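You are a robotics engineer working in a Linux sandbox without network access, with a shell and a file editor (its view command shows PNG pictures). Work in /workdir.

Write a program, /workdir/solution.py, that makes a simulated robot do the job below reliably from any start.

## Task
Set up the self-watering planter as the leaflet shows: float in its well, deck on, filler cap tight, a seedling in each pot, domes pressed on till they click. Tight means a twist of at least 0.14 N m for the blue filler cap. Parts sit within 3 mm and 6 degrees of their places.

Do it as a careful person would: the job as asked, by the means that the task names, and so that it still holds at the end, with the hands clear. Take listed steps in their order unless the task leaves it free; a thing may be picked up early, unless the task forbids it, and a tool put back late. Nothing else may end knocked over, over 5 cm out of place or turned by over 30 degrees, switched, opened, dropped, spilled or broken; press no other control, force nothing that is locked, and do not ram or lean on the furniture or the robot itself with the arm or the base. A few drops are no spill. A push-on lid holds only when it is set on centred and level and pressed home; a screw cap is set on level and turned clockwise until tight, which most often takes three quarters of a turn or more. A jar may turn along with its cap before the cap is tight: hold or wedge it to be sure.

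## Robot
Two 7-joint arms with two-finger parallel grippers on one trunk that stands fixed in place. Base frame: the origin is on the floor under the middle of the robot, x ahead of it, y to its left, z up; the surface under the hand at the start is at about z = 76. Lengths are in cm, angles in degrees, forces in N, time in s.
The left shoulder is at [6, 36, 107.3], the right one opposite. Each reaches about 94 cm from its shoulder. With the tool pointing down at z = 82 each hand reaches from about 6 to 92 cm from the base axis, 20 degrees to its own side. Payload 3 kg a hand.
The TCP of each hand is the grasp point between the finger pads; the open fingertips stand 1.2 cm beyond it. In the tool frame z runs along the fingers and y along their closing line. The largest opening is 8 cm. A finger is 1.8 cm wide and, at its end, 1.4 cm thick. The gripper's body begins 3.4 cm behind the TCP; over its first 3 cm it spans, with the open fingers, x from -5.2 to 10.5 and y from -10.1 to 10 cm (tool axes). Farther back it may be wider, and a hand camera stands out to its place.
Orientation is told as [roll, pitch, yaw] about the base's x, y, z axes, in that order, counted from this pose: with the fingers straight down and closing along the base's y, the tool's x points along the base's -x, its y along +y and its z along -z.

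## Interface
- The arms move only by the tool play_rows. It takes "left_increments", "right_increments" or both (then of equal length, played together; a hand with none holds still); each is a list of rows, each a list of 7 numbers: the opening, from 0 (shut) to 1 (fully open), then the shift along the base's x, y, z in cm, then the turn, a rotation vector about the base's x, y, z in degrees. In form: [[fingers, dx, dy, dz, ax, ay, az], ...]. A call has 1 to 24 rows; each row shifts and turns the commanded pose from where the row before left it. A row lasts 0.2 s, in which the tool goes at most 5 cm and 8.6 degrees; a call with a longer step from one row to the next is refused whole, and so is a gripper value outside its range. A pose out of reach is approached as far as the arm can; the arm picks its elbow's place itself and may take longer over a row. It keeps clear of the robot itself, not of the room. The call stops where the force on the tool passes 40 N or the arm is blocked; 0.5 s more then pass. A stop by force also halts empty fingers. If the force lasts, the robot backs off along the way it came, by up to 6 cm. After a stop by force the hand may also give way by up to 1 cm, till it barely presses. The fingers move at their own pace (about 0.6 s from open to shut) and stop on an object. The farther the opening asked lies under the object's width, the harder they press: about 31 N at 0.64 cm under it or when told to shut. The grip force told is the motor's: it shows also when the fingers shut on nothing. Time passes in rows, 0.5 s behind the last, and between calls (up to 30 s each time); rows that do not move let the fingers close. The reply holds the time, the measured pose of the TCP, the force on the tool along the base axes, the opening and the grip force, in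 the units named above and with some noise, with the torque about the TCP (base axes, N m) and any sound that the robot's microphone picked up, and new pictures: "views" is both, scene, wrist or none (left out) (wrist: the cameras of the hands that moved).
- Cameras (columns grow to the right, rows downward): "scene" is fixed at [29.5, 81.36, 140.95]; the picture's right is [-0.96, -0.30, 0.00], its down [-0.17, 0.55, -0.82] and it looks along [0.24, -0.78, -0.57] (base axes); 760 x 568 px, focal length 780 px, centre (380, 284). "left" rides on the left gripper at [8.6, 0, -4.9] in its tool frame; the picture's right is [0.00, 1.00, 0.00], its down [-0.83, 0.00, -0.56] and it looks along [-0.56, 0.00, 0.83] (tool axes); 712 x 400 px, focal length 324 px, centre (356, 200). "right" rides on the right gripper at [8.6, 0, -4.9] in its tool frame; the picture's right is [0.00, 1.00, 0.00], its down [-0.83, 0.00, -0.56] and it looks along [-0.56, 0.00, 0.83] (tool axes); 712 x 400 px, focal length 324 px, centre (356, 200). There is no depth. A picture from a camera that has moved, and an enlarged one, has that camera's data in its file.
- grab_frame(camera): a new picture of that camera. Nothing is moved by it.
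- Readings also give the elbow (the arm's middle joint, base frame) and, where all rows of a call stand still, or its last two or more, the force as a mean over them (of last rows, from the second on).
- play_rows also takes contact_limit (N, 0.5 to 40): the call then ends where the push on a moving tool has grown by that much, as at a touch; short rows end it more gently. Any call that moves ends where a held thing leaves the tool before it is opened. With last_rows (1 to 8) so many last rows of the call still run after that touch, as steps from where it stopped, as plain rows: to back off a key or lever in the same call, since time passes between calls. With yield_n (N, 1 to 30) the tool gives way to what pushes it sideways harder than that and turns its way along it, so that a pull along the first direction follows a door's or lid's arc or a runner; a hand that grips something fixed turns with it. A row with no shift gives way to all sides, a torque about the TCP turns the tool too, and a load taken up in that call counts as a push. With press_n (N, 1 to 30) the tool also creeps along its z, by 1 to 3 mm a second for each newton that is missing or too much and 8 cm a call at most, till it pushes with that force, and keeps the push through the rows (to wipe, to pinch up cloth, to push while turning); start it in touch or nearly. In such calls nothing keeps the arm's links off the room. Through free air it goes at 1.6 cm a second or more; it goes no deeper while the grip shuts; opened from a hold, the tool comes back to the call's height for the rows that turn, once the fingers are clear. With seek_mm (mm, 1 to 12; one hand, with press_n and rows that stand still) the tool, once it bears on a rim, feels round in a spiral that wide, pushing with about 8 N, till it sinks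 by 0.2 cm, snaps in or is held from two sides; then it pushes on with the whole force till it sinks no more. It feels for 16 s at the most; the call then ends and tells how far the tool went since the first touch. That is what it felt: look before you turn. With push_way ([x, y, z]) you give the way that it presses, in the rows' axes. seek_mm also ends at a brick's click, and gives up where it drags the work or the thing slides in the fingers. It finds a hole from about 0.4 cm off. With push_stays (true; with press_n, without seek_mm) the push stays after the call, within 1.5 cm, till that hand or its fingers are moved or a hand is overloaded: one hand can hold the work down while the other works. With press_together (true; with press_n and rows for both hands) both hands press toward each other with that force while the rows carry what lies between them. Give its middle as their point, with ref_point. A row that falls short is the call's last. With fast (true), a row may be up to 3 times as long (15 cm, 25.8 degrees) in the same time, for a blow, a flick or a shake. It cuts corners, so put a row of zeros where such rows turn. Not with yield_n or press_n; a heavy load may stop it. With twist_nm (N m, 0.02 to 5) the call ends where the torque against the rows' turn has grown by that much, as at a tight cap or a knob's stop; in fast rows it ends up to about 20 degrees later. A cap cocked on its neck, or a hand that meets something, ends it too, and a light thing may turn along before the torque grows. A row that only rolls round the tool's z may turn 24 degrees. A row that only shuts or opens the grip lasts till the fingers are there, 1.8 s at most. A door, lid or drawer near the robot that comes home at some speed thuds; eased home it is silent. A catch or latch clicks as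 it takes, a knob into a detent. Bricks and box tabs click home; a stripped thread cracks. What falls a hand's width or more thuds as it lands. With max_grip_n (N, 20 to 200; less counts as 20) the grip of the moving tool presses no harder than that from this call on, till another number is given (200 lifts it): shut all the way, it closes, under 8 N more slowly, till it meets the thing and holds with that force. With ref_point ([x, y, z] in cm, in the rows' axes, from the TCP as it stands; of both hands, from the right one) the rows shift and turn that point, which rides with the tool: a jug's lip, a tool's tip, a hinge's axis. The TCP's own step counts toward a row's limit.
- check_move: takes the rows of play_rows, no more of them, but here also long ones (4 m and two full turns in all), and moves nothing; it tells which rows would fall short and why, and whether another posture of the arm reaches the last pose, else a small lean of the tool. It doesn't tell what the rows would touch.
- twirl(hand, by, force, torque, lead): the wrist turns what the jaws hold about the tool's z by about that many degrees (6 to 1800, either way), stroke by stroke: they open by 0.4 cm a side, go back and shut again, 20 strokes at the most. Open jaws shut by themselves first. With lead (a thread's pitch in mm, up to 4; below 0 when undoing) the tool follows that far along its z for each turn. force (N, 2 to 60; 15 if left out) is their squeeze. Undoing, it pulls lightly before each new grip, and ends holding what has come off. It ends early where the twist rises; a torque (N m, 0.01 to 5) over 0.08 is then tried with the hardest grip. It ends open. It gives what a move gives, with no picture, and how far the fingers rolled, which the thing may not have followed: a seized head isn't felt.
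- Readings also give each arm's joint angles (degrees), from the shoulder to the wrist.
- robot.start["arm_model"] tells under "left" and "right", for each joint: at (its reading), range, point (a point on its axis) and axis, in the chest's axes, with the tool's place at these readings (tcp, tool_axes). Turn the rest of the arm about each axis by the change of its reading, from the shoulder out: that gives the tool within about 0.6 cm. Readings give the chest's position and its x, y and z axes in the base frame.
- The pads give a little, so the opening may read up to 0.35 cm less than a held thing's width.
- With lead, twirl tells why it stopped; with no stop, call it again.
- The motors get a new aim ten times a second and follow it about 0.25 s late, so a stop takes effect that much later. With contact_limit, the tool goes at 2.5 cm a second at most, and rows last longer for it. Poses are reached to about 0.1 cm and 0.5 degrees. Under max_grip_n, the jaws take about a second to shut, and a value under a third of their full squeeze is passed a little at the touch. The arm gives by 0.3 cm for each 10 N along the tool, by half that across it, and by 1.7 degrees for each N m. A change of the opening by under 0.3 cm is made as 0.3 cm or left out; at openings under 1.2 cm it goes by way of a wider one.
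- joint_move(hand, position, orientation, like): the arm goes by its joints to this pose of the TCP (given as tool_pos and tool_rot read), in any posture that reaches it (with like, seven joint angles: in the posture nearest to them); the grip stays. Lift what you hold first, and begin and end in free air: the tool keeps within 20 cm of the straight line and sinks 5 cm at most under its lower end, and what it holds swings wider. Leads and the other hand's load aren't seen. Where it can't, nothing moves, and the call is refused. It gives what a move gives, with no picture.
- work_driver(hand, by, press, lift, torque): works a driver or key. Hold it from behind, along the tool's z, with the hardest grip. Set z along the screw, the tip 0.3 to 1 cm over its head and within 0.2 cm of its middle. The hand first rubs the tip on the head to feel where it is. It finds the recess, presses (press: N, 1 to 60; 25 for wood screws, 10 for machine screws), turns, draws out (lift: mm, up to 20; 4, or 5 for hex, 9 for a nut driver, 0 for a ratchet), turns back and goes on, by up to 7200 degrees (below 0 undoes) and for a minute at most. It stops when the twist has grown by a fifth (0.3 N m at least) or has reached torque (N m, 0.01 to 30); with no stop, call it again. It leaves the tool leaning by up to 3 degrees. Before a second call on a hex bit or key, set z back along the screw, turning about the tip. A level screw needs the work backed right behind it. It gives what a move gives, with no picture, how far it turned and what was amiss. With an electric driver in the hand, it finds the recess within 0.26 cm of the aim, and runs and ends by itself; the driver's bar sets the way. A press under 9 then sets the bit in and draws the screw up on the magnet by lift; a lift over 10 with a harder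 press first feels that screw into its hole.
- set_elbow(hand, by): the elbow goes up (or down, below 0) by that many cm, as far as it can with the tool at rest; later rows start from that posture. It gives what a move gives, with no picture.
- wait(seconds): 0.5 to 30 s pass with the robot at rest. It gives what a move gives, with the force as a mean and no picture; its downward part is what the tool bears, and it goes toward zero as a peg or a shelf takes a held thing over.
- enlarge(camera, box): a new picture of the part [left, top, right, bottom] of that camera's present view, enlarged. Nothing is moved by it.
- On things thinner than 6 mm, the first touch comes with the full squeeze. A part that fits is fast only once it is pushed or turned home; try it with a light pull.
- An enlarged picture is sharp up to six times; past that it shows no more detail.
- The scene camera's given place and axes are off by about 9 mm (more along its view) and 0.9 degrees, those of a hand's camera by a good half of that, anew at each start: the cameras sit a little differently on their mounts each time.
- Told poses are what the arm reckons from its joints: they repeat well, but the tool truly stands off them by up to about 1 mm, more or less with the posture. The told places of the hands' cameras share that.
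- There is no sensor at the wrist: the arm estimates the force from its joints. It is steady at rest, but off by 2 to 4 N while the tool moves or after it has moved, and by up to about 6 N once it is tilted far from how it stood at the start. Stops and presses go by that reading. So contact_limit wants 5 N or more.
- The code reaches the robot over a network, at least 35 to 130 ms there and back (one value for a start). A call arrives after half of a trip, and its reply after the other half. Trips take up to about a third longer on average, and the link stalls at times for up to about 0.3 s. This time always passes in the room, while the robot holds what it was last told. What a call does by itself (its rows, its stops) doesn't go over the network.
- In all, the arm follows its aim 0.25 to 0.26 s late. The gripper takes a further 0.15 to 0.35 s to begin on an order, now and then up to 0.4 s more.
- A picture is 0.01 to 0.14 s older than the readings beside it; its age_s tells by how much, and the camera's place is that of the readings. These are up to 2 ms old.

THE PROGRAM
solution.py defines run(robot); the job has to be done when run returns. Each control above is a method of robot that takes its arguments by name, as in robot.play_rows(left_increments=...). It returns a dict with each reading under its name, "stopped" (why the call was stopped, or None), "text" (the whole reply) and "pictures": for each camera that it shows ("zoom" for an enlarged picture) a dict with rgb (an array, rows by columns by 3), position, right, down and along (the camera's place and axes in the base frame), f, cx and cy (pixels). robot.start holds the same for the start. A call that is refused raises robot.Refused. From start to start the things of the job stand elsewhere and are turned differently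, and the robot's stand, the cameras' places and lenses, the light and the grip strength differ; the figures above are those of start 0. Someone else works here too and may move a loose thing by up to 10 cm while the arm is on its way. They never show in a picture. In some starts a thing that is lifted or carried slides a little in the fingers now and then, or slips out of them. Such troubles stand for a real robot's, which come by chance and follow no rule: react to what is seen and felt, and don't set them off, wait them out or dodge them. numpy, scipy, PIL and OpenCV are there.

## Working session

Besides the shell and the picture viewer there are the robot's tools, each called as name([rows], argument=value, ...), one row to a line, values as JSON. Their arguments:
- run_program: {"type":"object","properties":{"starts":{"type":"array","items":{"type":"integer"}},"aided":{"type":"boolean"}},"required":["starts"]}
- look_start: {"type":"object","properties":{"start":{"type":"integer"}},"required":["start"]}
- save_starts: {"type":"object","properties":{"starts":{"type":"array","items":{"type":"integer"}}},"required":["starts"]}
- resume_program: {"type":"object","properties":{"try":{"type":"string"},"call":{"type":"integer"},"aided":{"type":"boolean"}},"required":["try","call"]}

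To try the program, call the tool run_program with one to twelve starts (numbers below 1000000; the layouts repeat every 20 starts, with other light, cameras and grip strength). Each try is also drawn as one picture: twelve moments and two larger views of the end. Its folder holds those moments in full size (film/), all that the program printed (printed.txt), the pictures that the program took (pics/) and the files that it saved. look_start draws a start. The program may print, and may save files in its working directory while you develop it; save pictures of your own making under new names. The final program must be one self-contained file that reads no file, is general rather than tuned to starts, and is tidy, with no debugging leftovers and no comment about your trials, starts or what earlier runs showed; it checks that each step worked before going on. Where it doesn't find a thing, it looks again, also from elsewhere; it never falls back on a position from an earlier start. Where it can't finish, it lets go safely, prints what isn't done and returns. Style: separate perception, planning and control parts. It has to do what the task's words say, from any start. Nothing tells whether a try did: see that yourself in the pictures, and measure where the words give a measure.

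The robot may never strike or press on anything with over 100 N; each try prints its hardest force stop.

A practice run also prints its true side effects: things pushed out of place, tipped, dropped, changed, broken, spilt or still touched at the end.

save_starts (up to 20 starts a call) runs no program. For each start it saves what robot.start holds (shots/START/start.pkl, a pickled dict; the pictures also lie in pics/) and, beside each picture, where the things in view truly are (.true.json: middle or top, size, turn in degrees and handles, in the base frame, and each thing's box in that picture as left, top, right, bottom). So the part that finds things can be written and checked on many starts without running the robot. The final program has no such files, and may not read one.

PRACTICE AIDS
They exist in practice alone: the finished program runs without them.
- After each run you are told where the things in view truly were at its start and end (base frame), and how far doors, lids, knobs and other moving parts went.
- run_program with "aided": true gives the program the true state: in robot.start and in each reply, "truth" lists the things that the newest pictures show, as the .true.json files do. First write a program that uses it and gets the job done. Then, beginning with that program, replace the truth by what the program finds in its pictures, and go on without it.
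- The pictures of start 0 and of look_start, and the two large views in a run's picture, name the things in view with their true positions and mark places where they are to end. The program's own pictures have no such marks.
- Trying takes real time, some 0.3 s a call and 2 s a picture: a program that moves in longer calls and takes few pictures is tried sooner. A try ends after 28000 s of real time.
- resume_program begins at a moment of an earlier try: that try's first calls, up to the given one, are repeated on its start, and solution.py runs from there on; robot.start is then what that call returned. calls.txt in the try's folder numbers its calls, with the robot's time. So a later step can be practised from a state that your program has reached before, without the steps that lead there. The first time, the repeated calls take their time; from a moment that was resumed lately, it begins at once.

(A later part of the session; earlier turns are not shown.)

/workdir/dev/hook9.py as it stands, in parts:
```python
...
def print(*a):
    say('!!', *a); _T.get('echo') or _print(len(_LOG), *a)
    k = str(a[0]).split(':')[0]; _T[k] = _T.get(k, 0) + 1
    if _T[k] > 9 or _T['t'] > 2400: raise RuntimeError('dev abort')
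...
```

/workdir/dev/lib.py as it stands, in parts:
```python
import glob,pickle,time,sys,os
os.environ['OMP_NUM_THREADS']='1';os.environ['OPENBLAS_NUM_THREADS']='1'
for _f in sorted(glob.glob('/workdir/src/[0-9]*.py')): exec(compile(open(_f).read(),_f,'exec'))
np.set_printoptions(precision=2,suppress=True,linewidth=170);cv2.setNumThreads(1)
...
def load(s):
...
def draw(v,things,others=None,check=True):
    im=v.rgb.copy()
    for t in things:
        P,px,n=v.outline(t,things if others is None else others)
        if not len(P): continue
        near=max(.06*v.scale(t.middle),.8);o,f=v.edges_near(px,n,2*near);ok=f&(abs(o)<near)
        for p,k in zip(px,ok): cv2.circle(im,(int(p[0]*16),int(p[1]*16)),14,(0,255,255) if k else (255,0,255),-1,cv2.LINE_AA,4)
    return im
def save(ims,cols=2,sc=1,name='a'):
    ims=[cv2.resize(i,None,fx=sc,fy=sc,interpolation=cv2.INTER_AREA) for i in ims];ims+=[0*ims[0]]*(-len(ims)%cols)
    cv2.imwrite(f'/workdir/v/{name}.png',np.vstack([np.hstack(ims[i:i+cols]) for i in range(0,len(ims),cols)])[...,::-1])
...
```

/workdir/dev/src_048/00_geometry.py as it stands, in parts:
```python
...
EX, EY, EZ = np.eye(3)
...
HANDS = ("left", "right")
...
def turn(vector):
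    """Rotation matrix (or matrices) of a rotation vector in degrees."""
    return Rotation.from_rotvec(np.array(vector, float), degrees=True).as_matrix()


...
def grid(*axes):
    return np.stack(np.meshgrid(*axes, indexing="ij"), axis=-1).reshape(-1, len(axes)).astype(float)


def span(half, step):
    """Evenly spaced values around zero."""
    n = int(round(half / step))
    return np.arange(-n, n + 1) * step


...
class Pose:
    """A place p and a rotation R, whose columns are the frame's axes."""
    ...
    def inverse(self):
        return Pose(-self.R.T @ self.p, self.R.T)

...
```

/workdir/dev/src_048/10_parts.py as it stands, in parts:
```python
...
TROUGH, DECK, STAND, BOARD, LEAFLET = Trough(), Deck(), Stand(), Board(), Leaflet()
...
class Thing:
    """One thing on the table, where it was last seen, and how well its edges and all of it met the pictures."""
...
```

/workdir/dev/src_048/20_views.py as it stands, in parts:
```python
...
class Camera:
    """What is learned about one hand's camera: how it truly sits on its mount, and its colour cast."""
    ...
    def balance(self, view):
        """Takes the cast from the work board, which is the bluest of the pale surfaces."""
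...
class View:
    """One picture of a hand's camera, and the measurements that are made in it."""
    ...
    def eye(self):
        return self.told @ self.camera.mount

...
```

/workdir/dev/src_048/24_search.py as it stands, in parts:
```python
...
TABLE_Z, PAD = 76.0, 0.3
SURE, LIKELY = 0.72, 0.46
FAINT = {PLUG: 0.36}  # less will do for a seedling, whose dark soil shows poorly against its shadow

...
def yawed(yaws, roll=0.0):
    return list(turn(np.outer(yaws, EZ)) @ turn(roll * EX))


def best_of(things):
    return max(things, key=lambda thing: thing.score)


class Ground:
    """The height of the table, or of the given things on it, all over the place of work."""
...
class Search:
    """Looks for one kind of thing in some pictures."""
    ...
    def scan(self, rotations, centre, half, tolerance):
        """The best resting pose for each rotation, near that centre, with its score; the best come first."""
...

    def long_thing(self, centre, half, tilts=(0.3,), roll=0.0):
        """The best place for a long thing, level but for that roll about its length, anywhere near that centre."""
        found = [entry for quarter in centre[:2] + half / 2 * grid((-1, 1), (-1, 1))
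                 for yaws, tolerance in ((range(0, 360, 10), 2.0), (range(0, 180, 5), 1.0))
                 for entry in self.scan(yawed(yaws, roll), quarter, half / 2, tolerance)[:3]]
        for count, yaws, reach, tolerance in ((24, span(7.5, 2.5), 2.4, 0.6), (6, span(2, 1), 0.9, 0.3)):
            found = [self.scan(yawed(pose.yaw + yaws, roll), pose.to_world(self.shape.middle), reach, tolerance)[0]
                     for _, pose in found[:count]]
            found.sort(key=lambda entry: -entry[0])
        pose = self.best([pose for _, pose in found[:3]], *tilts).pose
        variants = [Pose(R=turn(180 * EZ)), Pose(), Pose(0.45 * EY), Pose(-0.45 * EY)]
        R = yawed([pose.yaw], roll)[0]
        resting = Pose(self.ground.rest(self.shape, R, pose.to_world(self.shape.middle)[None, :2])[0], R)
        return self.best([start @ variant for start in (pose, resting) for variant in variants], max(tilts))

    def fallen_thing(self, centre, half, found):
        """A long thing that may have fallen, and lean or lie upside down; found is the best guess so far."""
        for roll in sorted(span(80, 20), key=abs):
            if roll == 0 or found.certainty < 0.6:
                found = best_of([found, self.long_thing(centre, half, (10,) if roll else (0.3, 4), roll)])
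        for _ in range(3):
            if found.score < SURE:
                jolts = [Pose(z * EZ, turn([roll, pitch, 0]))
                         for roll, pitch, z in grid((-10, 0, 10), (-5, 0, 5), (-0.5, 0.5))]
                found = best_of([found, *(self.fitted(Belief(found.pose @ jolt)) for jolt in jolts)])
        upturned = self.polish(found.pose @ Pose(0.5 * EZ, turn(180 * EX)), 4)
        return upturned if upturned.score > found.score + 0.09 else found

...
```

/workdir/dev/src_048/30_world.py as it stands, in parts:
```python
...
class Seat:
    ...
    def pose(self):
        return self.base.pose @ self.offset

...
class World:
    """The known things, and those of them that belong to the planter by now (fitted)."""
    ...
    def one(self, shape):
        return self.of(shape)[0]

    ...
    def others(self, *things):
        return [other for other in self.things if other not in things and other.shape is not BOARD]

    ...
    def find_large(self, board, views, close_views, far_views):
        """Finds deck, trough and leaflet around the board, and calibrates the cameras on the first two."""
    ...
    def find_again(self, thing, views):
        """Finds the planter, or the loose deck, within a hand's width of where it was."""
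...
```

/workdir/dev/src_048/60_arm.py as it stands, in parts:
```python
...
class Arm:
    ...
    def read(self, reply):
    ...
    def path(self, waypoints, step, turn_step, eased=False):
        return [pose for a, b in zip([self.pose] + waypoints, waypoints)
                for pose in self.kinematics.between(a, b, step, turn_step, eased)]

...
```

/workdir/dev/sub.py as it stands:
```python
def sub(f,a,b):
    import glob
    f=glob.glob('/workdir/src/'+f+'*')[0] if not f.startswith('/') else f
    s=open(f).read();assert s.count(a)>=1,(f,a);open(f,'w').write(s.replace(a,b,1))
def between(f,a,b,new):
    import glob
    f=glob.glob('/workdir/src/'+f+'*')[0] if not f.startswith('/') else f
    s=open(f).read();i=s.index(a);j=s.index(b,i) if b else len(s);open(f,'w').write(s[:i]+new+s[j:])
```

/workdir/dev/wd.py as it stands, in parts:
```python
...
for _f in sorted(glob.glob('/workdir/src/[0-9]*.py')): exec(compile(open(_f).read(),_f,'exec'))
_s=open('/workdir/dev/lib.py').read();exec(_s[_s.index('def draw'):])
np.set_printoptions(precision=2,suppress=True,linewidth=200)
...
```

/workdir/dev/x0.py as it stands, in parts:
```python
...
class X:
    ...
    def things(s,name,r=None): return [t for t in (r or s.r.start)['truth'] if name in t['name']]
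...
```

```bash
cd /workdir && python - <<'E'
import cv2,numpy as np
ims=[cv2.imread(f'runs/048_start206/pics/{n}_right.png') for n in (175,178,182,185)]
cv2.imwrite('v/a.png',np.vstack([np.hstack(ims[:2]),np.hstack(ims[2:])]))
E
cat runs/048_start206/pics/175_right.json; cat dev/live.tpl; cat dev/hook.py; cat dev/fault.py; ls dev
```

```text
{"position": [32.84, -12.93, 120.27], "right": [-0.3462, 0.9382, -0.0029], "down": [0.7557, 0.2807, 0.5916], "along": [0.5559, 0.2027, -0.8062], "f": 323.6, "cx": 356.0, "cy": 200.0, "age_s": 0.034}
class Relive:
    "feeds a logged try up to a call, then goes on with the real robot"
    def __init__(s, robot, run, n):
        s.robot, s.Refused, s.i = robot, robot.Refused, 0
        s.start, s.log = pickle.load(open(f'/workdir/runs/{run}/log.pkl', 'rb')); s.log = s.log[:n]
    def __getattr__(s, name):
        def call(**k):
            while s.i < len(s.log) and (s.log[s.i][0] != name or (name == 'play_rows' and set(k) != set(s.log[s.i][1]))):
                if name == 'check_move': return dict(text='every row is in reach')
                if name == 'play_rows' and s.log[s.i][0] != 'check_move' and not (s.log[s.i][0] == 'play_rows' and len(s.log[s.i][1]) == 1): return s.last
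                s.i += 1
            if s.i >= len(s.log):
                if s.i == len(s.log): s.robot.wait(seconds=0.5); s.i += 1; say('LIVE')
                return getattr(s.robot, name)(**k)
            r = s.log[s.i][2]; s.i += 1
            if isinstance(r, str): raise s.Refused(r)
            if 'left_tool_pos' in r: s.last = r
            return {**r, 'pictures': {c: {**p, 'rgb': cv2.imdecode(p['rgb'], -1)} for c, p in r['pictures'].items()}}
        return call
_run2 = run
def run(robot): _run2(Relive(robot, 'RUN', CALL))


# ---------------- development hooks (not part of the final program) ----------------
import pickle, time, traceback
np.set_printoptions(precision=2, suppress=True, linewidth=200)
_LOG, _T = [], {'truth': [], 't': 0}
_NAMES = {'white planter trough': TROUGH, 'cork float': FLOAT, 'green planter deck': DECK, 'small clay pot': POT, 'basil seedling plug': PLUG, 'clear dome': DOME, 'blue filler cap': CAP}
_OUT = []
def say(*a):
    _OUT.append(' '.join(map(str, ('%5.0f' % _T['t'], len(_LOG), *a))))
    if _T.get('echo'): _print(_OUT[-1])
_print = print
def print(*a):
    say('!!', *a); _T.get('echo') or _print(len(_LOG), *a)
    k = str(a[0]).split(':')[0]; _T[k] = _T.get(k, 0) + 1
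    if _T[k] > 4 or _T['t'] > 2400: raise RuntimeError('dev abort')
class Spy:
    def __init__(s, robot): s.robot, s.start, s.Refused = robot, robot.start, robot.Refused
    def __getattr__(s, name):
        def call(**k):
            t0, s0 = time.time(), _T['t']
            try: r = getattr(s.robot, name)(**k)
            except s.Refused as e:
                _LOG.append((name, k, str(e))); say('REFUSED', name, e); raise
            _LOG.append((name, k, {**r, 'pictures': {c: {**p, 'rgb': cv2.imencode('.png', np.asarray(p['rgb']))[1]} for c, p in (r.get('pictures') or {}).items()}}))
            if r.get('truth'): _T['truth'] = r['truth']
            _T['t'] = r.get('time_s', _T['t']); _T.setdefault('wall', []).append((name, time.time() - t0, _T['t'] - s0, len(k.get('left_increments') or k.get('right_increments') or [])))
            extra = [l for l in r['text'].split('\n') if l.strip() and not l.startswith(('left_', 'right_', 'chest', 'time_s', 'stops so far')) and 'joints allow' not in l]
            if name not in ('grab_frame', 'enlarge') and extra and 'every row is in reach' not in r['text']:
                h = k.get('hand') or ('left' if 'left_increments' in k else 'right')
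                say('  ', name, {a: b for a, b in k.items() if 'incr' not in a}, ' / '.join(extra).replace("; the commanded pose now lies on the row's line, as far along as the tool got", '')[:330], r.get(h + '_tool_pos'), r.get(h + '_contact_force'))
            return r
        return call
def terr(t):
    c = [q for q in _T['truth'] if _NAMES.get(q['name']) is t.shape]
    if not c: return ''
    q = min(c, key=lambda q: norm(t.middle - q['centre']))
    return f" err{t.middle - q['centre']} tilt {t.pose.tilt:.1f}/{q['tilt']}" + ('' if t.shape.round else f" yaw{wrap(t.pose.yaw - q['yaw']):.1f}")
def after(cls, name, f):
    old = getattr(cls, name)
    def new(*a, **k):
        r = old(*a, **k); f(r, *a, **k); return r
    setattr(cls, name, new)
def before(cls, name, f):
    old = getattr(cls, name)
    def new(*a, **k):
        f(*a, **k); return old(*a, **k)
    setattr(cls, name, new)
def tool_text(arm, t):
    c = arm.kinematics.coordinates(t.p, t.R); return f'{c[:3].round(1)} y{c[6]:.0f} l{c[3:5].round()}'
_F = []
after(Search, 'fitted', lambda r, *a: _F.append(r))
def best(shape):
    c = [t for t in _F if t.shape is shape]; _F[:] = [t for t in _F if t.shape is not shape]
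    t = max(c, key=lambda t: t.score, default=None); return f's{t.score:.2f} m{t.match:.2f} n{len(c)}' if t else ''
before(World, 'refit', lambda *a: _F.clear())
before(World, 'refit_planter', lambda *a: _F.clear())
after(World, 'refit', lambda r, w, t, v: say('  refit', t.name, len(v), best(t.shape), t.middle, f't{t.pose.tilt:.0f}', terr(t)))
after(World, 'refit_planter', lambda r, w, v: say('  planter', [f'{f.match:.2f}' for f in _F], terr(w.one(TROUGH))) or _F.clear())
before(World, 'seen_in', lambda *a: _F.clear())
after(World, 'seen_in', lambda r, w, s, t, v: say('  seen_in', t.name, r, [(round(f.score, 2), round(f.match, 2), s.pose.to_local(f.pose.p).round(2).tolist(), round(angle_between(f.pose.axis, s.up).item(), 1)) for f in (max(_F[:len(_F) // 2], key=lambda f: f.match), max(_F[len(_F) // 2:], key=lambda f: f.match))]))
after(World, 'refit_base', lambda r, w, t, a: say('  base', t.name, [f'{f.match:.2f}' for f in _F], t.middle, terr(t)))
after(World, 'find_again', lambda r, w, t, v: say('  found again', t.name, best(t.shape), t.middle, round(t.pose.yaw), terr(t)))
after(World, 'sightings', lambda r, w, sh, v, c, h: say('  parts', sh.name, [(t.middle.round(1).tolist(), round(t.score, 2), round(t.pose.tilt)) for t in r], 'doubt'))
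after(World, 'accept', lambda r, w, t: len(_LOG) > 104 and say('  accept parts', t.name, t in w.things, f's{t.score:.2f}', t.middle, terr(t)))
after(World, 'find_large', lambda r, w, *a: say('  large', [(t.name, t.middle.round(1).tolist(), round(t.score, 2), round(t.pose.yaw), round(t.pose.tilt)) for t in w.things]))
after(Search, 'held', lambda r, s, pose, tool: say('  held', r.name, f'm{r.match:.2f}', 'slid', (r.middle - pose.to_world(r.shape.middle)) @ tool.R, turn_vector(r.pose.R @ pose.R.T) @ tool.R, terr(r)))
before(Handler, 'shove', lambda s, p: say('take shove', p.arm.hand, p.thing.name, f'cost {p.cost:.1f}', tool_text(p.arm, p.tool), p.shift, 'rolls' * p.rolls))
before(Handler, 'take', lambda s, p: say('take', p.arm.hand, p.thing.name, f'w{p.grips.width} cost {p.cost:.1f}', tool_text(p.arm, p.thing.pose @ p.grip), '->', p.goal.p.round(1), f'tilt {p.thing.pose.tilt:.0f}>{p.goal.tilt:.0f}'))
after(Handler, 'lower', lambda r, s, arm, seat, tool: say('  lowered', f'left {r:.2f}', 'off', arm.pose.p - tool.p, 'F', arm.force, 'op', arm.opening, 'dq %.0f' % abs(arm.joints - arm.kinematics.solve(arm.pose.p[None], arm.pose.R[None])[0]).max()))
after(Job, 'look_over', lambda r, j: say('  over', [(round(f.score, 2), round(f.match, 2)) for f in _F if f.shape is DOME]))
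before(Job, 'attempt', lambda s, name, *a, **k: say('==', name))
after(Arm, 'unwind', lambda r, a: say('  unwound', a.hand, a.joints.round()))
after(Router, 'routes', lambda r, s: r and r[0].costs.max() > 10 and say('  route', 'narrow' * bool(r[0].narrow), round(r[0].costs.max(), 1), len(r[0].costs), r[0].costs.argmax()))
_run = run
def run(robot):
    t0 = time.time()
    try: _run(Spy(robot))
    except Exception as e: say(traceback.format_exc()); _print(e if 'dev abort' in str(e) else traceback.format_exc()[-600:])
    finally:
        if not _T.get('echo'):
            open('trace.txt', 'w').write('\n'.join(_OUT) + '\n'); pickle.dump((dict(robot.start), _LOG), open('log.pkl', 'wb')); pickle.dump(_T.get('wall'), open('wall.pkl', 'wb'))
        _print('calls', len(_LOG), 'pictures', sum(l[0] in ('grab_frame', 'enlarge') for l in _LOG), 'sim %.0f real %.0f cpu %.0f' % (_T['t'], time.time() - t0, time.process_time()))

_FT={(54.06, 13.96, 110.84): ['drop/pot/1/0.02/0', 'drop/seedling/0/0.1/0', 'drop/dome/0/0.1/0', 'drop/cap/0/0.2/0'], (54.24, 11.7, 107.3): ['drop/pot/0/0.1/0', 'drop/seedling/1/0.02/0', 'drop/dome/1/0.2/0', 'drop/float/0/0.02/0'], (44.75, 30.51, 108.22): ['drop/pot/2/0.02/0', 'drop/seedling/2/0.02/0', 'drop/dome/2/0.02/0', 'drop/cap/0/0.02/0'], (56.71, 27.87, 107.39): ['drop/pot/1/0.2/0', 'drop/seedling/0/0.2/0', 'drop/dome/0/0.5/0', 'drop/float/0/0.2/0'], (53.03, 28.43, 112.12): ['drop/pot/0/0.02/0', 'drop/seedling/1/0.35/0', 'drop/dome/1/0.02/0', 'drop/deck/0/0.02/0'], (65.91, 17.15, 110.21): ['drop/pot/2/0.1/0', 'drop/seedling/0/0.02/0', 'drop/dome/2/0.2/0', 'drop/cap/0/0.5/0'], (55.15, 20.89, 113.3): ['drop/pot/0/0.35/0', 'drop/seedling/2/0.1/0', 'drop/dome/0/0.02/0', 'drop/float/0/0.1/0'], (53.41, 27.2, 105.9): ['drop/pot/1/0.1/0', 'drop/seedling/1/0.2/0',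 'drop/dome/1/0.1/0', 'drop/deck/0/0.1/0']}
_FAULTS=[]
def _init(r, job, robot):
    _FAULTS[:] = next((f for p, f in _FT.items() if norm(np.array(p) - robot.start['left_tool_pos']) < .3), []); say('faults', _FAULTS)
after(Job, '__init__', _init)
def _fault(name):
    if name in _FAULTS:
        _FAULTS.remove(name); say('FAULT', name); return True
_lower = Handler.lower
def lower(s, arm, seat, tool):
    if seat.shape is DOME and seat.base.shape is POT and len(s.world.loose(DOME)) == 1 and _fault('domeoff'): tool = tool.shifted(np.array([.3, .1, 0]))
    return _lower(s, arm, seat, tool)
Handler.lower = lower
_press = Arm.press
def press(s, force, *a, **k):
    if not k and 'nopress' in _FAULTS:
        if force == 30: _fault('nopress')
        return
    return _press(s, force, *a, **k)
Arm.press = press
def _moved(w, t, d, yaw=0):
    w.shift(t, Pose(t.pose.p + np.array([*d, 0]), turn(yaw * EZ) @ t.pose.R))
def _step(job, name, *a, **k):
    w = job.world
    if name == 'put the float in its well' and _fault('float'): _moved(w, w.one(FLOAT), (-5, 3))
    if name == 'put the float in its well' and _fault('trough0'): _moved(w, w.one(TROUGH), (-4, 5), 12)
    if name == 'put the deck on' and _fault('deck'): _moved(w, w.one(DECK), (-1, -6), 10)
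    if name == 'screw the filler cap tight' and _fault('trough1'): _moved(w, w.one(TROUGH), (3, -6), -10)
    if name == 'screw the filler cap tight' and _fault('cap'): _moved(w, w.one(CAP), (-7, -2))
    if name == 'put pot 3 in' and _fault('pot'): _moved(w, w.loose(POT)[0], (-6, 6))
    if name == 'put seedling 2 in' and _fault('trough2'): _moved(w, w.one(TROUGH), (-1, 6.4), 3)
    if name == 'put seedling 3 in' and _fault('plug'): _moved(w, w.loose(PLUG)[0], (-2, 2))
    if name == 'press dome 2 on' and _fault('trough3'): _moved(w, w.one(TROUGH), (2.5, 1), 0)
    if name == 'press dome 3 on' and _fault('dome'): _moved(w, w.loose(DOME)[0], (-8, -4))
before(Job, 'attempt', _step)
_follow = Arm.follow
def follow(s, way, step=4.8):
    "drop/NAME/number/share/lean"
    if s.load and step == 4.8 and norm((way[-1].p - s.pose.p)[:2]) > 5:
        for f in _FAULTS:
            k = f.split('/')
            if k[0] == 'drop' and k[1] in s.load.name and sum(t.shape is s.load.shape for t in _T['job'].world.fitted) == int(k[2]):
                _fault(f); poses = s.path(way, step, 8.3, eased=True)
                far = np.array([norm((p.p - s.pose.p)[:2]) for p in poses]); n = max(1, int(np.argmax(far >= float(k[3]) * far[-1])))
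                if float(k[4]):
                    s.play(poses[:n + 1]); p = s.pose.shifted(4 * EZ); _follow(s, [p @ Pose(R=turn(float(k[4]) * EY))])
                    load, s.load = s.load, None; s.open_to(8)
                else:
                    s.play(poses[:n + 1]); load, s.load = s.load, None; s.order = min(s.opening + 2.2, 8) if load.shape is not DECK else 4.4; s.play([s.pose] * 3)
                s.call('wait', seconds=1.5); s.look(); say('dropped', load.middle, terr(load))
                raise Lost(load, f'the {load.name} was dropped on purpose')
    return _follow(s, way, step)
Arm.follow = follow
after(Job, '__init__', lambda r, j, robot: _T.update(job=j))
X8.pkl
X8b.pkl
big0.pkl
big1.pkl
big10.pkl
big11.pkl
big12.pkl
big13.pkl
big14.pkl
big15.pkl
big16.pkl
big17.pkl
big18.pkl
big19.pkl
big2.pkl
big3.pkl
big4.pkl
big5.pkl
big6.pkl
big7.pkl
big8.pkl
big9.pkl
brief.sh
cal0.py
calls.py
case_026_start44.pkl
case_031_start64.pkl
case_031_start65.pkl
case_031_start70.pkl
case_034_start76.pkl
case_034_start77.pkl
case_034_start84.pkl
case_034_start92.pkl
caselib.py
col.pkl
collect.py
deckheld_035_start84.pkl
e1.py
e2.py
e3.py
e4.py
e5.py
e6.py
e7.py
e8.py
e9.py
exp_cap.py
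exp_desc.py
exp_off.py
fa_022_start13_207.pkl
fa_022_start18_246.pkl
fa_022_start18_600.pkl
fa_022_start19_380.pkl
fa_022_start2_133.pkl
fa_025_start1_159.pkl
fa_025_start3_160.pkl
fa_025_start8_162.pkl
fault.py
fault_037.py
getheld.py
getsurvey.py
held_017_start0.pkl
held_017_start15.pkl
held_017_start8.pkl
held_017_start9.pkl
held_019_start1.pkl
held_019_start14.pkl
held_019_start15.pkl
held_019_start16.pkl
held_019_start17.pkl
held_019_start2.pkl
held_019_start4.pkl
heldlib.py
hook.py
hook9.py
lib.py
live.py
live.sh
live.tpl
live2.sh
m1.py
m2.py
m3.py
mc.sh
mc0.txt
mc1.txt
mc2.txt
mc3.txt
mc_a.txt
mc_b.txt
meas.py
mkfault.py
mkpatch.py
mkworld.py
moved.py
noway.pkl
patch.py
pic.py
presses.py
replay.py
rp_023_start34_625.pkl
rp_023_start34_642.pkl
rp_024_start13_144.pkl
rp_024_start13_195.pkl
small0.pkl
small1.pkl
small10.pkl
small11.pkl
small12.pkl
small13.pkl
small14.pkl
small15.pkl
small16.pkl
small17.pkl
small18.pkl
small19.pkl
small2.pkl
small3.pkl
small4.pkl
small5.pkl
small6.pkl
small7.pkl
small8.pkl
small9.pkl
solution_020.py
src_024
src_025
src_026b
src_031
src_034b
src_035
src_036
src_039
src_041
src_043
src_048
stop_at.py
sub.py
survey_only.py
sv1.pkl
sv10.pkl
sv11.pkl
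sv12.pkl
sv14.pkl
sv15.pkl
sv16.pkl
sv17.pkl
sv2.pkl
sv4.pkl
sv9.pkl
svlib.py
t1.py
t10.py
t11.py
t12.py
t13.py
t14.py
t15.py
t16.py
t17.py
t18.py
t19.py
t2.py
t20.py
t21.py
t22.py
t23.py
t24.py
t25.py
t26.py
t27.py
t28.py
t29.py
t29.sh
t3.py
t30.py
t31.py
t32.py
t33.py
t34.py
t35.py
t36.py
t37.py
t38.py
t39.py
t4.py
t40.py
t41.py
t42.py
t43.py
t44.py
t45.py
t46.py
t47.py
t48.py
t49.py
t5.py
t50.py
t51.py
t52.py
t53.py
t54.py
t55.py
t56.py
t57.py
t58.py
t59.py
t6.py
t60.py
t61.py
t62.py
t63.py
t64.py
t65.py
t66.py
t67.py
t68.py
t69.py
t7.py
t70.py
t71.py
t72.py
t73.py
t74.py
t75.py
t76.py
t77.py
t78.py
t8.py
t80.py
t81.py
t82.py
t83.py
t84.py
t85.py
t86.py
t87.py
t88.py
t9.py
tally.sh
tr.py
unused.py
variant.sh
w1.pkl
w10.pkl
w11.pkl
w12.pkl
w14.pkl
w15.pkl
w16.pkl
w17.pkl
w2.pkl
w3.pkl
w4.pkl
w5.pkl
w6.pkl
w7.pkl
w9.pkl
wd.py
wd_025_start1_102.pkl
wd_026_start51_470.pkl
wd_026_start51_528.pkl
wd_026_start51_555.pkl
wd_026_start56_569.pkl
wd_026_start57_261.pkl
wd_040_start146_162.pkl
wd_043_start17_691.pkl
wd_043_start18_506.pkl
wd_043_start18_507.pkl
wd_043_start9_773.pkl
wd_047_start193_313.pkl
x0.py
```

View /workdir/v/a.png

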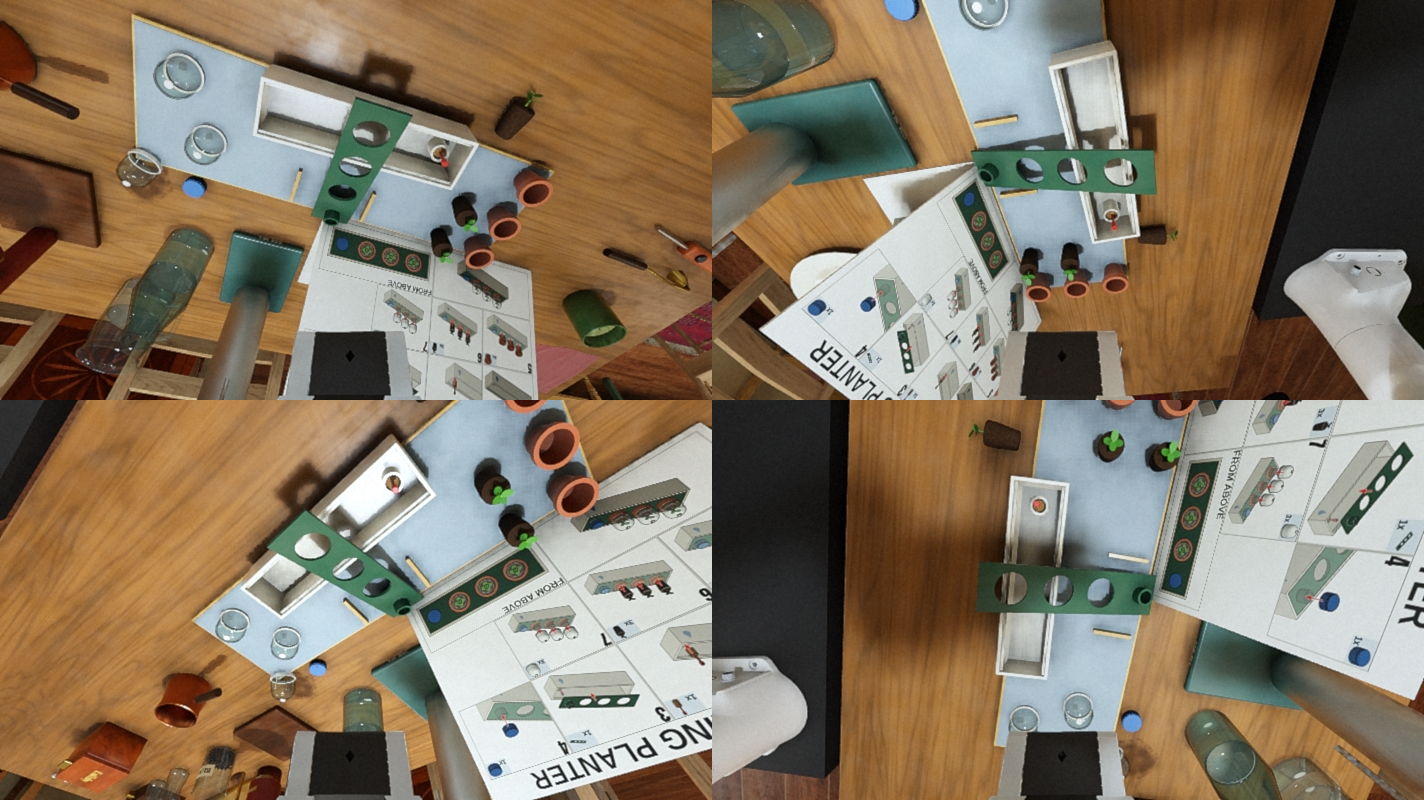

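```bash
cd /workdir && sed -n 1,130p src/20_views.py; cat dev/stop_at.py dev/mkfault.py; grep -n "yawed(" src/*.py
```

```text
# ======================================================================================================
# Perception: pictures
# ======================================================================================================

FINGER = Shape("finger", (-1.3, -0.1, -0.9), (1.3, 1.9, 1.5))
FINGER_ROOT = Shape("finger", (-1.5, 0.0, -4.0), (1.5, 3.2, -0.5))

# Ranges of the measures in View.hues, which are logarithms: ratios of the channels, and the brightness.
COLOURS = {
    "pale": dict(warm=(-0.4, 0.4), purple=(-0.2, 0.2), light=(4.6, 9)),
    "grey blue": dict(warm=(-0.3, -0.03), purple=(-0.17, 0.1), light=(4.2, 9)),
    "white": dict(warm=(-0.02, 0.35), purple=(-0.17, 0.15), light=(4.5, 9)),
    "wood": dict(warm=(0.45, 1.7), purple=(-0.45, -0.06), light=(4.1, 9)),
    "blue": dict(red=(-9, -0.14), blue=(0.14, 9)),
    "green": dict(red=(-9, -0.12), blue=(-0.55, -0.04), purple=(-9, -0.22)),
    "leaf": dict(red=(-9, -0.12), blue=(-9, -0.5)),
    "red": dict(red=(0.36, 9), crimson=(0.3, 9)),
    "clay": dict(red=(0.38, 1.0), purple=(0.0, 0.6), light=(3.2, 9)),
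    "soil": dict(red=(0.0, 0.52), blue=(-0.55, 0.05), light=(0, 4.05)),
}
BOARD_COLOUR = np.array([5.06, 5.18, 5.22], np.float32)


def ramp(x, low, high):
    return np.clip((x - low) / (high - low), 0, 1)


class Store:
    """Keeps the arrays that were used last, up to that many bytes."""

    def __init__(self, room):
        self.room, self.arrays = room, OrderedDict()

    def get(self, key, make):
        if key not in self.arrays:
            self.arrays[key] = make()
            self.room -= self.arrays[key].nbytes
            while self.room < 0:
                self.room += self.arrays.popitem(last=False)[1].nbytes
        self.arrays.move_to_end(key)
        return self.arrays[key]


class Camera:
    """What is learned about one hand's camera: how it truly sits on its mount, and its colour cast."""

    def __init__(self):
        self.mount = Pose()
        self.cast = np.zeros(3, np.float32)

    def balance(self, view):
        """Takes the cast from the work board, which is the bluest of the pale surfaces."""
        pale = view.colour("pale", 1) > 0.9
        if pale.sum() > 500:
            logs = np.log(view.smooth(1)[pale] + 6)
            warm = logs[:, 0] - logs[:, 2]
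            self.cast = np.median(logs[warm <= np.percentile(warm, 25)], axis=0) - BOARD_COLOUR


class View:
    """One picture of a hand's camera, and the measurements that are made in it."""

    DIRECTIONS = 8
    maps = Store(110e6)

    def __init__(self, camera, picture, tool, opening):
        axes = np.c_[picture["right"], picture["down"], picture["along"]]
        self.camera, self.tool = camera, tool
        self.told = Pose(picture["position"], Rotation.from_matrix(axes).as_matrix())
        self.f, self.centre = picture["f"], np.array([picture["cx"], picture["cy"]]) - 0.5
        self.rgb = np.asarray(picture["rgb"], np.uint8)[..., :3]
        self.size = np.array(self.rgb.shape[1::-1])
        self.fingers = [Thing(shape, tool @ Pose(side * opening / 2 * EY, np.diag([side, side, 1])))
                        for side in (1, -1) for shape in (FINGER, FINGER_ROOT)]

    @property
    def eye(self):
        return self.told @ self.camera.mount

    def pixels(self, seen):
        """Pixels of points that are given in the camera's frame."""
        return self.f * seen[..., :2] / np.maximum(seen[..., 2:], 0.1) + self.centre

    def project(self, points):
        return self.pixels(self.eye.to_local(points))

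    def scale(self, point):
        """Pixels to the centimetre at that point."""
        return self.f / max(self.eye.to_local(point)[2], 1.0)

    def shows(self, points, others=()):
        """Which points lie in the picture and are not covered by the fingers or by other things."""
        pixels, eye = self.project(points), self.eye.p
        shown = np.all((pixels > 3) & (pixels < self.size - 4), axis=-1)
        column, row = pixels[shown].astype(int).T
        by_fingers = not self.clear_of(self.fingers, 0)[row, column].all()
        for other in (*(self.fingers if by_fingers else ()), *others):
            if shown.any():
                shown[shown] = ~other.hides(points[shown], eye)
        return shown

    def outline(self, thing, others=()):
        """The thing's edge points that show, with their pixels and the edges' normals in the picture."""
        points, tangents = thing.outline(self.eye.p)
        shown = self.shows(points, [other for other in others if other is not thing])
        if thing.shape.round:
            column, row = (self.project(points[shown]) / 4).astype(int).T
            shown[shown] = self.colour("leaf", 2)[row, column] < 0.15
        points, pixels = points[shown], self.project(points[shown])
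        along = unit(self.project(points + 0.01 * tangents[shown]) - pixels)
        return points, pixels, np.c_[-along[:, 1], along[:, 0]]

    def remembered(self, key, make):
        return self.maps.get((self, key), make)

    def shape(self, level):
        """Rows and columns of the picture when it is halved that many times."""
        return tuple(-(-n // 2 ** level) for n in self.rgb.shape[:2])

    def smooth(self, level):
        """The picture, halved that many times."""
        if level == 0:
            return self.remembered(0, lambda: cv2.GaussianBlur(self.rgb.astype(np.float32), (0, 0), 0.7))
        return self.remembered(level, lambda: cv2.pyrDown(self.smooth(level - 1)))

    def edges_near(self, pixels, normals, reach):
        """How far along each normal the likeliest edge lies, within reach pixels, and whether there is one."""
        level = int(np.clip(np.log2(reach / 3), 0, 3))
        reach = reach / 2 ** level
        steps = span(reach + 1, 0.5)

def _stop(job, name, *a, **k):
    if name == 'screw the filler cap tight': raise RuntimeError('dev abort: far enough')
before(Job, 'attempt', _stop)
"mkfault.py START:fault,fault ... -> dev/fault.py"
import sys,pickle
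T={}
for a in sys.argv[1:]:
    s,f=a.split(':');st=pickle.load(open(f'/workdir/shots/{s}/start.pkl','rb'));T[tuple(st['left_tool_pos'])]=f.split(',')
open('/workdir/dev/fault.py','w').write('''
_FT=%r
_FAULTS=[]
def _init(r, job, robot):
    _FAULTS[:] = next((f for p, f in _FT.items() if norm(np.array(p) - robot.start['left_tool_pos']) < .3), []); say('faults', _FAULTS)
after(Job, '__init__', _init)
def _fault(name):
    if name in _FAULTS:
        _FAULTS.remove(name); say('FAULT', name); return True
_lower = Handler.lower
def lower(s, arm, seat, tool):
    if seat.shape is DOME and seat.base.shape is POT and len(s.world.loose(DOME)) == 1 and _fault('domeoff'): tool = tool.shifted(np.array([.3, .1, 0]))
    return _lower(s, arm, seat, tool)
Handler.lower = lower
_press = Arm.press
def press(s, force, *a, **k):
    if not k and 'nopress' in _FAULTS:
        if force == 30: _fault('nopress')
        return
    return _press(s, force, *a, **k)
Arm.press = press
def _moved(w, t, d, yaw=0):
    w.shift(t, Pose(t.pose.p + np.array([*d, 0]), turn(yaw * EZ) @ t.pose.R))
def _step(job, name, *a, **k):
    w = job.world
    if name == 'put the float in its well' and _fault('float'): _moved(w, w.one(FLOAT), (-5, 3))
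    if name == 'put the float in its well' and _fault('trough0'): _moved(w, w.one(TROUGH), (-4, 5), 12)
    if name == 'put the deck on' and _fault('deck'): _moved(w, w.one(DECK), (-1, -6), 10)
    if name == 'screw the filler cap tight' and _fault('trough1'): _moved(w, w.one(TROUGH), (3, -6), -10)
    if name == 'screw the filler cap tight' and _fault('cap'): _moved(w, w.one(CAP), (-7, -2))
    if name == 'put pot 3 in' and _fault('pot'): _moved(w, w.loose(POT)[0], (-6, 6))
    if name == 'put seedling 2 in' and _fault('trough2'): _moved(w, w.one(TROUGH), (-1, 6.4), 3)
    if name == 'put seedling 3 in' and _fault('plug'): _moved(w, w.loose(PLUG)[0], (-2, 2))
    if name == 'press dome 2 on' and _fault('trough3'): _moved(w, w.one(TROUGH), (2.5, 1), 0)
    if name == 'press dome 3 on' and _fault('dome'): _moved(w, w.loose(DOME)[0], (-8, -4))
before(Job, 'attempt', _step)
_follow = Arm.follow
def follow(s, way, step=4.8):
    "drop/NAME/number/share/lean"
    if s.load and step == 4.8 and norm((way[-1].p - s.pose.p)[:2]) > 5:
        for f in _FAULTS:
            k = f.split('/')
            if k[0] == 'drop' and k[1] in s.load.name and sum(t.shape is s.load.shape for t in _T['job'].world.fitted) == int(k[2]):
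                _fault(f); poses = s.path(way, step, 8.3, eased=True)
                far = np.array([norm((p.p - s.pose.p)[:2]) for p in poses]); n = max(1, int(np.argmax(far >= float(k[3]) * far[-1])))
                if float(k[4]):
                    s.play(poses[:n + 1]); p = s.pose.shifted(4 * EZ); _follow(s, [p @ Pose(R=turn(float(k[4]) * EY))])
                    load, s.load = s.load, None; s.open_to(8)
                else:
                    s.play(poses[:n + 1]); load, s.load = s.load, None; s.order = min(s.opening + 2.2, 8) if load.shape is not DECK else 4.4; s.play([s.pose] * 3)
                s.call('wait', seconds=1.5); s.look(); say('dropped', load.middle, terr(load))
                raise Lost(load, f'the {load.name} was dropped on purpose')
    return _follow(s, way, step)
Arm.follow = follow
after(Job, '__init__', lambda r, j, robot: _T.update(job=j))
''' % T)
src/24_search.py:19:def yawed(yaws, roll=0.0):
src/24_search.py:155:                 for entry in self.scan(yawed(yaws, roll), quarter, half / 2, tolerance)[:3]]
src/24_search.py:157:            found = [self.scan(yawed(pose.yaw + yaws, roll), pose.to_world(self.shape.middle), reach, tolerance)[0]
src/24_search.py:162:        R = yawed([pose.yaw], roll)[0]
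src/42_hand.py:79:    return [first @ Pose(R=R) for R in yawed(np.arange(0, 360, step))]
```

```bash
cd /workdir && grep -n "class Deck" -A45 src/10_parts.py; grep -n "class Trough" -A32 src/10_parts.py; grep -n "class Stand" -A16 src/10_parts.py; grep -n "class Thing" -A50 src/10_parts.py; sed -n '/def draw/,$p' dev/lib.py
```

```text
170:class Deck(Shape):
171-    HALF, THICKNESS = (12.9, 3.1), 0.5
172-    HOLES_X, HOLE = (-8.8, -2.4, 4.0), 2.1
173-    NECK_X, NECK_OUTER, NECK_INNER, NECK_TOP = 10.4, 1.28, 0.94, 2.12
174-
175-    def __init__(self):
176-        (x, y), top = self.HALF, self.THICKNESS
177-        super().__init__("deck", (-x, -y, 0), (x, y, self.NECK_TOP))
178-        self.skin = np.vstack([box_skin((-x, -y, 0), (x, y, top), 1.3),
179-                               circle(self.NECK_OUTER, self.NECK_TOP, self.NECK_X)[0]])
180-        self.neck = joined(circle(r, self.NECK_TOP, self.NECK_X, 0.25) for r in (self.NECK_OUTER, self.NECK_INNER))
181-        self.edges = joined([rectangle(x, y, top), *(circle(self.HOLE, top, hole) for hole in self.HOLES_X), self.neck])
182-        face = grid(span(12, 1.5), span(2.6, 1.3), (top,))
183-        self.patches = [("green", face[self.distance(face) < 0.05]),
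184-                        ("not green", rectangle(x + 1.5, y + 1.5, top, 2.5)[0]),
185-                        ("not green", joined(circle(0.8, top, hole) for hole in self.HOLES_X)[0])]
186-
187-    def curves(self, eye):
188-        """From close by the lower edge counts too. Edge on, the plate is one line, which would match any other."""
189-        if abs(eye[2] - self.THICKNESS) < 0.08 * abs(eye[1]):
190-            return self.neck
191-        return joined([self.edges, rectangle(*self.HALF, 0)]) if norm(eye[1:]) < 11.5 else self.edges
192-
193-    def distance(self, points):
194-        x, y = self.HALF
195-        plate = box_distance(points, (-x, -y, 0), (x, y, self.THICKNESS))
196-        holes = np.min([np.hypot(points[..., 0] - hole, points[..., 1]) for hole in self.HOLES_X], axis=0)
197-        out = np.hypot(points[..., 0] - self.NECK_X, points[..., 1])
198-        neck = np.maximum(out - self.NECK_OUTER, abs(points[..., 2] - self.NECK_TOP / 2) - self.NECK_TOP / 2)
199-        return np.maximum(np.minimum(plate, neck), np.maximum(self.HOLE - holes, self.NECK_INNER - out))
200-
201-
202-class Stand(Shape):
203-    """The two battens on which the deck lies at first, in the deck's frame."""
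204-
205-    def __init__(self):
206-        super().__init__("deck's stand", (-6.4, -3.1, -1.2), (6.4, 3.1, 0))
207-
208-    def distance(self, points):
209-        return np.maximum(super().distance(points), 5.6 - abs(points[..., 0]))
210-
211-
212-class Board(Shape):
213-    HALF, THICKNESS, RIM = (30.0, 10.0), 1.1, 0.22
214-
215-    def __init__(self):
127:class Trough(Shape):
128-    """An open box with rounded edges, a ledge for the deck along each long wall, and the float's well."""
129-
130-    HALF, WALL, HEIGHT, FLOOR, ROUNDING = (13.49, 3.7), 0.47, 5.8, 0.4, 0.16
131-    LEDGE_Y, LEDGE_Z = 2.8, 5.27
132-    WELL_X, WELL_OUTER, WELL_INNER, WELL_TOP = 10.4, 1.26, 0.91, 3.41
133-
134-    def __init__(self):
135-        (x, y), top = self.HALF, self.HEIGHT
136-        super().__init__("trough", (-x, -y, 0), (x, y, top))
137-        ledges = [line((-12.5, at, self.LEDGE_Z), (12.5, at, self.LEDGE_Z), 1.2)
138-                  for at in (-self.LEDGE_Y, self.LEDGE_Y)]
139-        well = [circle(r, self.WELL_TOP, self.WELL_X, 0.25) for r in (self.WELL_OUTER, self.WELL_INNER)]
140-        self.edges = joined(ledges + well)
141-        self.patches = [("white", grid(span(12, 2), (-3, 0, 3), (top,))),
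142-                        ("not white", rectangle(x + 3.5, y + 4, 2.0, 3.0)[0])]
143-
144-    def curves(self, eye):
145-        """A rounded edge shows sharply only where the sight line grazes it."""
146-        curves, r, top, (x, y) = [self.edges], self.ROUNDING, self.HEIGHT, self.HALF
147-        for (out, along, half, length), side in itertools.product(((EX, EY, x, y), (EY, EX, y, x)), (1, -1)):
148-            for inset, z, facing, up in ((r, top - r, 1, 1), (self.WALL - r, top - r, -1, 1), (r, r + 0.07, 1, -1)):
149-                axis = side * (half - inset) * out + z * EZ
150-                normal = unit(np.cross(eye - axis, along))
151-                normal = normal * np.sign(normal[2] * up)
152-                if (normal @ out) * side * facing > -0.05:
153-                    point, reach = axis + r * normal, (length - 0.6) * along
154-                    curves.append(line(point - reach, point + reach, 0.03 * length + 0.2))
155-        return joined(curves)
156-
157-    def opaque(self, points):
158-        return self.distance(points) < -0.09
159-
202:class Stand(Shape):
203-    """The two battens on which the deck lies at first, in the deck's frame."""
204-
205-    def __init__(self):
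206-        super().__init__("deck's stand", (-6.4, -3.1, -1.2), (6.4, 3.1, 0))
207-
208-    def distance(self, points):
209-        return np.maximum(super().distance(points), 5.6 - abs(points[..., 0]))
210-
211-
212-class Board(Shape):
213-    HALF, THICKNESS, RIM = (30.0, 10.0), 1.1, 0.22
214-
215-    def __init__(self):
216-        (x, y), top = self.HALF, self.THICKNESS
217-        super().__init__("work board", (-x, -y, 0), (x, y, top))
218-        self.edges = rectangle(x - self.RIM, y - self.RIM, top)
279:class Thing:
280-    """One thing on the table, where it was last seen, and how well its edges and all of it met the pictures."""
281-
282-    def __init__(self, shape, pose):
283-        self.shape, self.pose = shape, pose
284-        self.match = self.score = 0.0
285-
286-    @property
287-    def name(self):
288-        return self.shape.name
289-
290-    @property
291-    def certainty(self):
292-        """For a thing that was expected here: good edges will do, as shadow and glare upset colours."""
293-        return max(self.score, self.match - 0.08)
294-
295-    @property
296-    def middle(self):
297-        return self.pose.to_world(self.shape.middle)
298-
299-    @property
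300-    def skin(self):
301-        return self.pose.to_world(self.shape.skin)
302-
303-    def distance(self, points):
304-        return self.shape.distance(self.pose.to_local(points))
305-
306-    def outline(self, eye):
307-        points, tangents = self.shape.outline(self.pose.to_local(eye))
308-        return self.pose.to_world(points), tangents @ self.pose.R.T
309-
310-    def move_to(self, pose):
311-        """Takes a new pose; a round thing keeps its turn about its axis, which can't be seen."""
312-        self.pose = Pose(pose.p, self.pose.R).aligned(pose.axis) if self.shape.round else pose
313-
314-    def hides(self, points, eye):
315-        return self.shape.hides(self.pose.to_local(points), self.pose.to_local(eye))
316-
317-
318-class Assembly(Shape):
319-    """The planter as far as it is built, in the frame of its trough. Only the plainest parts lend it their edges."""
320-
321-    def __init__(self, things):
322-        super().__init__("planter", TROUGH.low, TROUGH.high)
323-        self.parts = [Thing(thing.shape, things[0].pose.inverse() @ thing.pose) for thing in things]
324-        top = max(self.parts, key=lambda part: part.shape is DECK)
325-        self.patches = [(colour, top.pose.to_world(points)) for colour, points in top.shape.patches[:2]]
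326-
327-    def outline(self, eye):
328-        curves = []
329-        for part in self.parts:
def draw(v,things,others=None,check=True):
    im=v.rgb.copy()
    for t in things:
        P,px,n=v.outline(t,things if others is None else others)
        if not len(P): continue
        near=max(.06*v.scale(t.middle),.8);o,f=v.edges_near(px,n,2*near);ok=f&(abs(o)<near)
        for p,k in zip(px,ok): cv2.circle(im,(int(p[0]*16),int(p[1]*16)),14,(0,255,255) if k else (255,0,255),-1,cv2.LINE_AA,4)
    return im
def save(ims,cols=2,sc=1,name='a'):
    ims=[cv2.resize(i,None,fx=sc,fy=sc,interpolation=cv2.INTER_AREA) for i in ims];ims+=[0*ims[0]]*(-len(ims)%cols)
    cv2.imwrite(f'/workdir/v/{name}.png',np.vstack([np.hstack(ims[i:i+cols]) for i in range(0,len(ims),cols)])[...,::-1])
def of(th,sh): return [t for t in th if t.shape is sh]
```

```bash
cd /workdir && python - <<'E'
exec(open('/workdir/dev/sub.py').read())
sub('24','''def yawed(yaws, roll=0.0):
    return list(turn(np.outer(yaws, EZ)) @ turn(roll * EX))
''','''def yawed(yaws, slant=LEVEL):
    """Rotations with those yaws, and with that slant: a roll about a thing's length, and a pitch."""
    return list(turn(np.outer(yaws, EZ)) @ turn(slant[1] * EY) @ turn(slant[0] * EX))
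''')
sub('24','''SURE, LIKELY = 0.72, 0.46
''','''LEVEL = (0, 0)
SURE, LIKELY = 0.72, 0.46
''')
sub('24','''tilts=(0.3,), roll=0.0):
        """The best place for a long thing, level but for that roll about its length, anywhere near that centre."""''','''tilts=(0.3,), slant=LEVEL):
        """The best place for a long thing with about that slant, anywhere near that centre."""''')
sub('24','self.scan(yawed(yaws, roll), q','self.scan(yawed(yaws, slant), q')
sub('24','yawed(pose.yaw + yaws, roll)','yawed(pose.yaw + yaws, slant)')
sub('24','yawed([pose.yaw], roll)','yawed([pose.yaw], slant)')
sub('24','''        for roll in sorted(span(80, 20), key=abs):
            if roll == 0 or found.certainty < 0.6:
                found = best_of([found, self.long_thing(centre, half, (10,) if roll else (0.3, 4), roll)])
''','''        found = best_of([found, self.long_thing(centre, half, (0.3, 4))])
        for slant in sorted([*grid(span(80, 20), (0,)), *grid((0,), span(32, 8))], key=norm):
            if slant.any() and found.certainty < 0.6:
                found = best_of([found, self.long_thing(centre, half, (10,), slant)])
''')
E
cat > dev/frompics.py <<'E'
"views rebuilt from a run's pics/ folder"
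import sys,glob,os,json,time,pickle
os.environ['OMP_NUM_THREADS']='1';os.environ['OPENBLAS_NUM_THREADS']='1'
for _f in sorted(glob.glob('/workdir/src/[0-9]*.py')): exec(compile(open(_f).read(),_f,'exec'))
_s=open('/workdir/dev/lib.py').read();exec(_s[_s.index('def draw'):])
np.set_printoptions(precision=2,suppress=True,linewidth=200)
EYE=Pose([8.6,0,-4.9],Rotation.from_matrix(np.c_[[0,1,0],[-.83,0,-.56],[-.56,0,.83]]).as_matrix())
def pics(run):
    cams={h:Camera() for h in HANDS};out={};h='left'
    for f in sorted(glob.glob(f'/workdir/runs/{run}/pics/*.png')):
        n,k=os.path.basename(f)[:-4].split('_');n=int(n)
        if n==0: continue
        h=h if k=='zoom' else k
        p=json.load(open(f[:-3]+'json'));p['rgb']=cv2.imread(f)[...,::-1]
        told=Pose(p['position'],Rotation.from_matrix(np.c_[p['right'],p['down'],p['along']]).as_matrix())
        v=View(cams[h],p,told@EYE.inverse(),8 if len(out)<36 else 0);v.zoom=k=='zoom';out[n]=v
    return out
def surveyed(V):
    L=list(V.values())[:36]
    for v in L[:2]: v.camera.balance(v)
    board=Search(BOARD,L[:2],Ground()).long_thing(np.array([65,0]),30)
    far=L[2:7]+L[19:24];close=[v for v in L if v.zoom];views=[v for v in L if v not in far+close]
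    w=World();w.find_large(board,views,close,far);return w
E
cat > dev/t89.py <<'E'
exec(open('/workdir/dev/frompics.py').read())
V=pics('048_start206');w=surveyed(V);print([(t.name,t.middle,round(t.score,2)) for t in w.things])
deck=w.one(DECK);w.things.append(Thing(STAND,deck.pose))
K=[n for n in V if n>=175]
old=Search.long_thing
def lt(s,c,h,tilts=(0.3,),slant=LEVEL):
    t0=time.time();r=old(s,c,h,tilts,slant);print('  ',slant,r.middle,round(r.pose.yaw),round(r.pose.tilt),round(r.score,2),round(r.match,2),round(time.time()-t0,1));return r
Search.long_thing=lt
for i in (0,4):
    deck.pose=Pose([55,-5,90],np.eye(3));vs=[V[n] for n in K[i:i+4]]
    t0=time.time()
    try: w.find_again(deck,vs);print(deck.middle,deck.pose.yaw,deck.pose.tilt,time.time()-t0)
    except Trouble as e: print(e)
save([draw(v,[deck],w.others(deck)) for v in vs])
E
timeout 550 python dev/t89.py
```

```text
[('work board', array([56.75, -5.13, 76.59]), 0.64), ('deck', array([62.33, -5.06, 79.38]), 0.64), ('trough', array([49.12, -5.26, 80.02]), 0.79), ('leaflet', array([76.44, 15.52, 89.49]), 0.78)]
   (0, 0) [55.27 -5.93 79.61] 7 2 0.27 0.26 3.2
   (0, 0) [55.32 -4.83 83.49] 9 11 0.26 0.25 3.0
   [ 0. -8.] [56.68 -4.98 83.38] -174 10 0.29 0.27 2.9
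   [0. 8.] [55.53 -5.01 83.07] 6 12 0.36 0.32 2.9
   [  0. -16.] [45.15 -5.72 87.  ] -177 21 0.43 0.41 2.9
   [ 0. 16.] [55.51 -5.25 83.01] 3 22 0.8 0.78 2.9
[55.51 -5.25 83.01] 2.6361981824116394 21.77709067711182 18.312572717666626
   (0, 0) [55.33 -5.69 79.42] 5 1 0.27 0.26 3.1
   (0, 0) [49.09 -5.3  83.82] -2 1 0.23 0.2 3.0
   [ 0. -8.] [56.71 -4.98 83.4 ] -174 10 0.3 0.27 3.0
   [0. 8.] [55.48 -4.99 83.09] 6 12 0.35 0.31 3.0
   [  0. -16.] [45.07 -5.66 86.94] -178 21 0.4 0.38 2.9
   [ 0. 16.] [55.49 -5.25 83.03] 3 22 0.79 0.77 3.1
[55.49 -5.25 83.03] 2.6060286089811204 21.823064174540505 18.648648262023926
```

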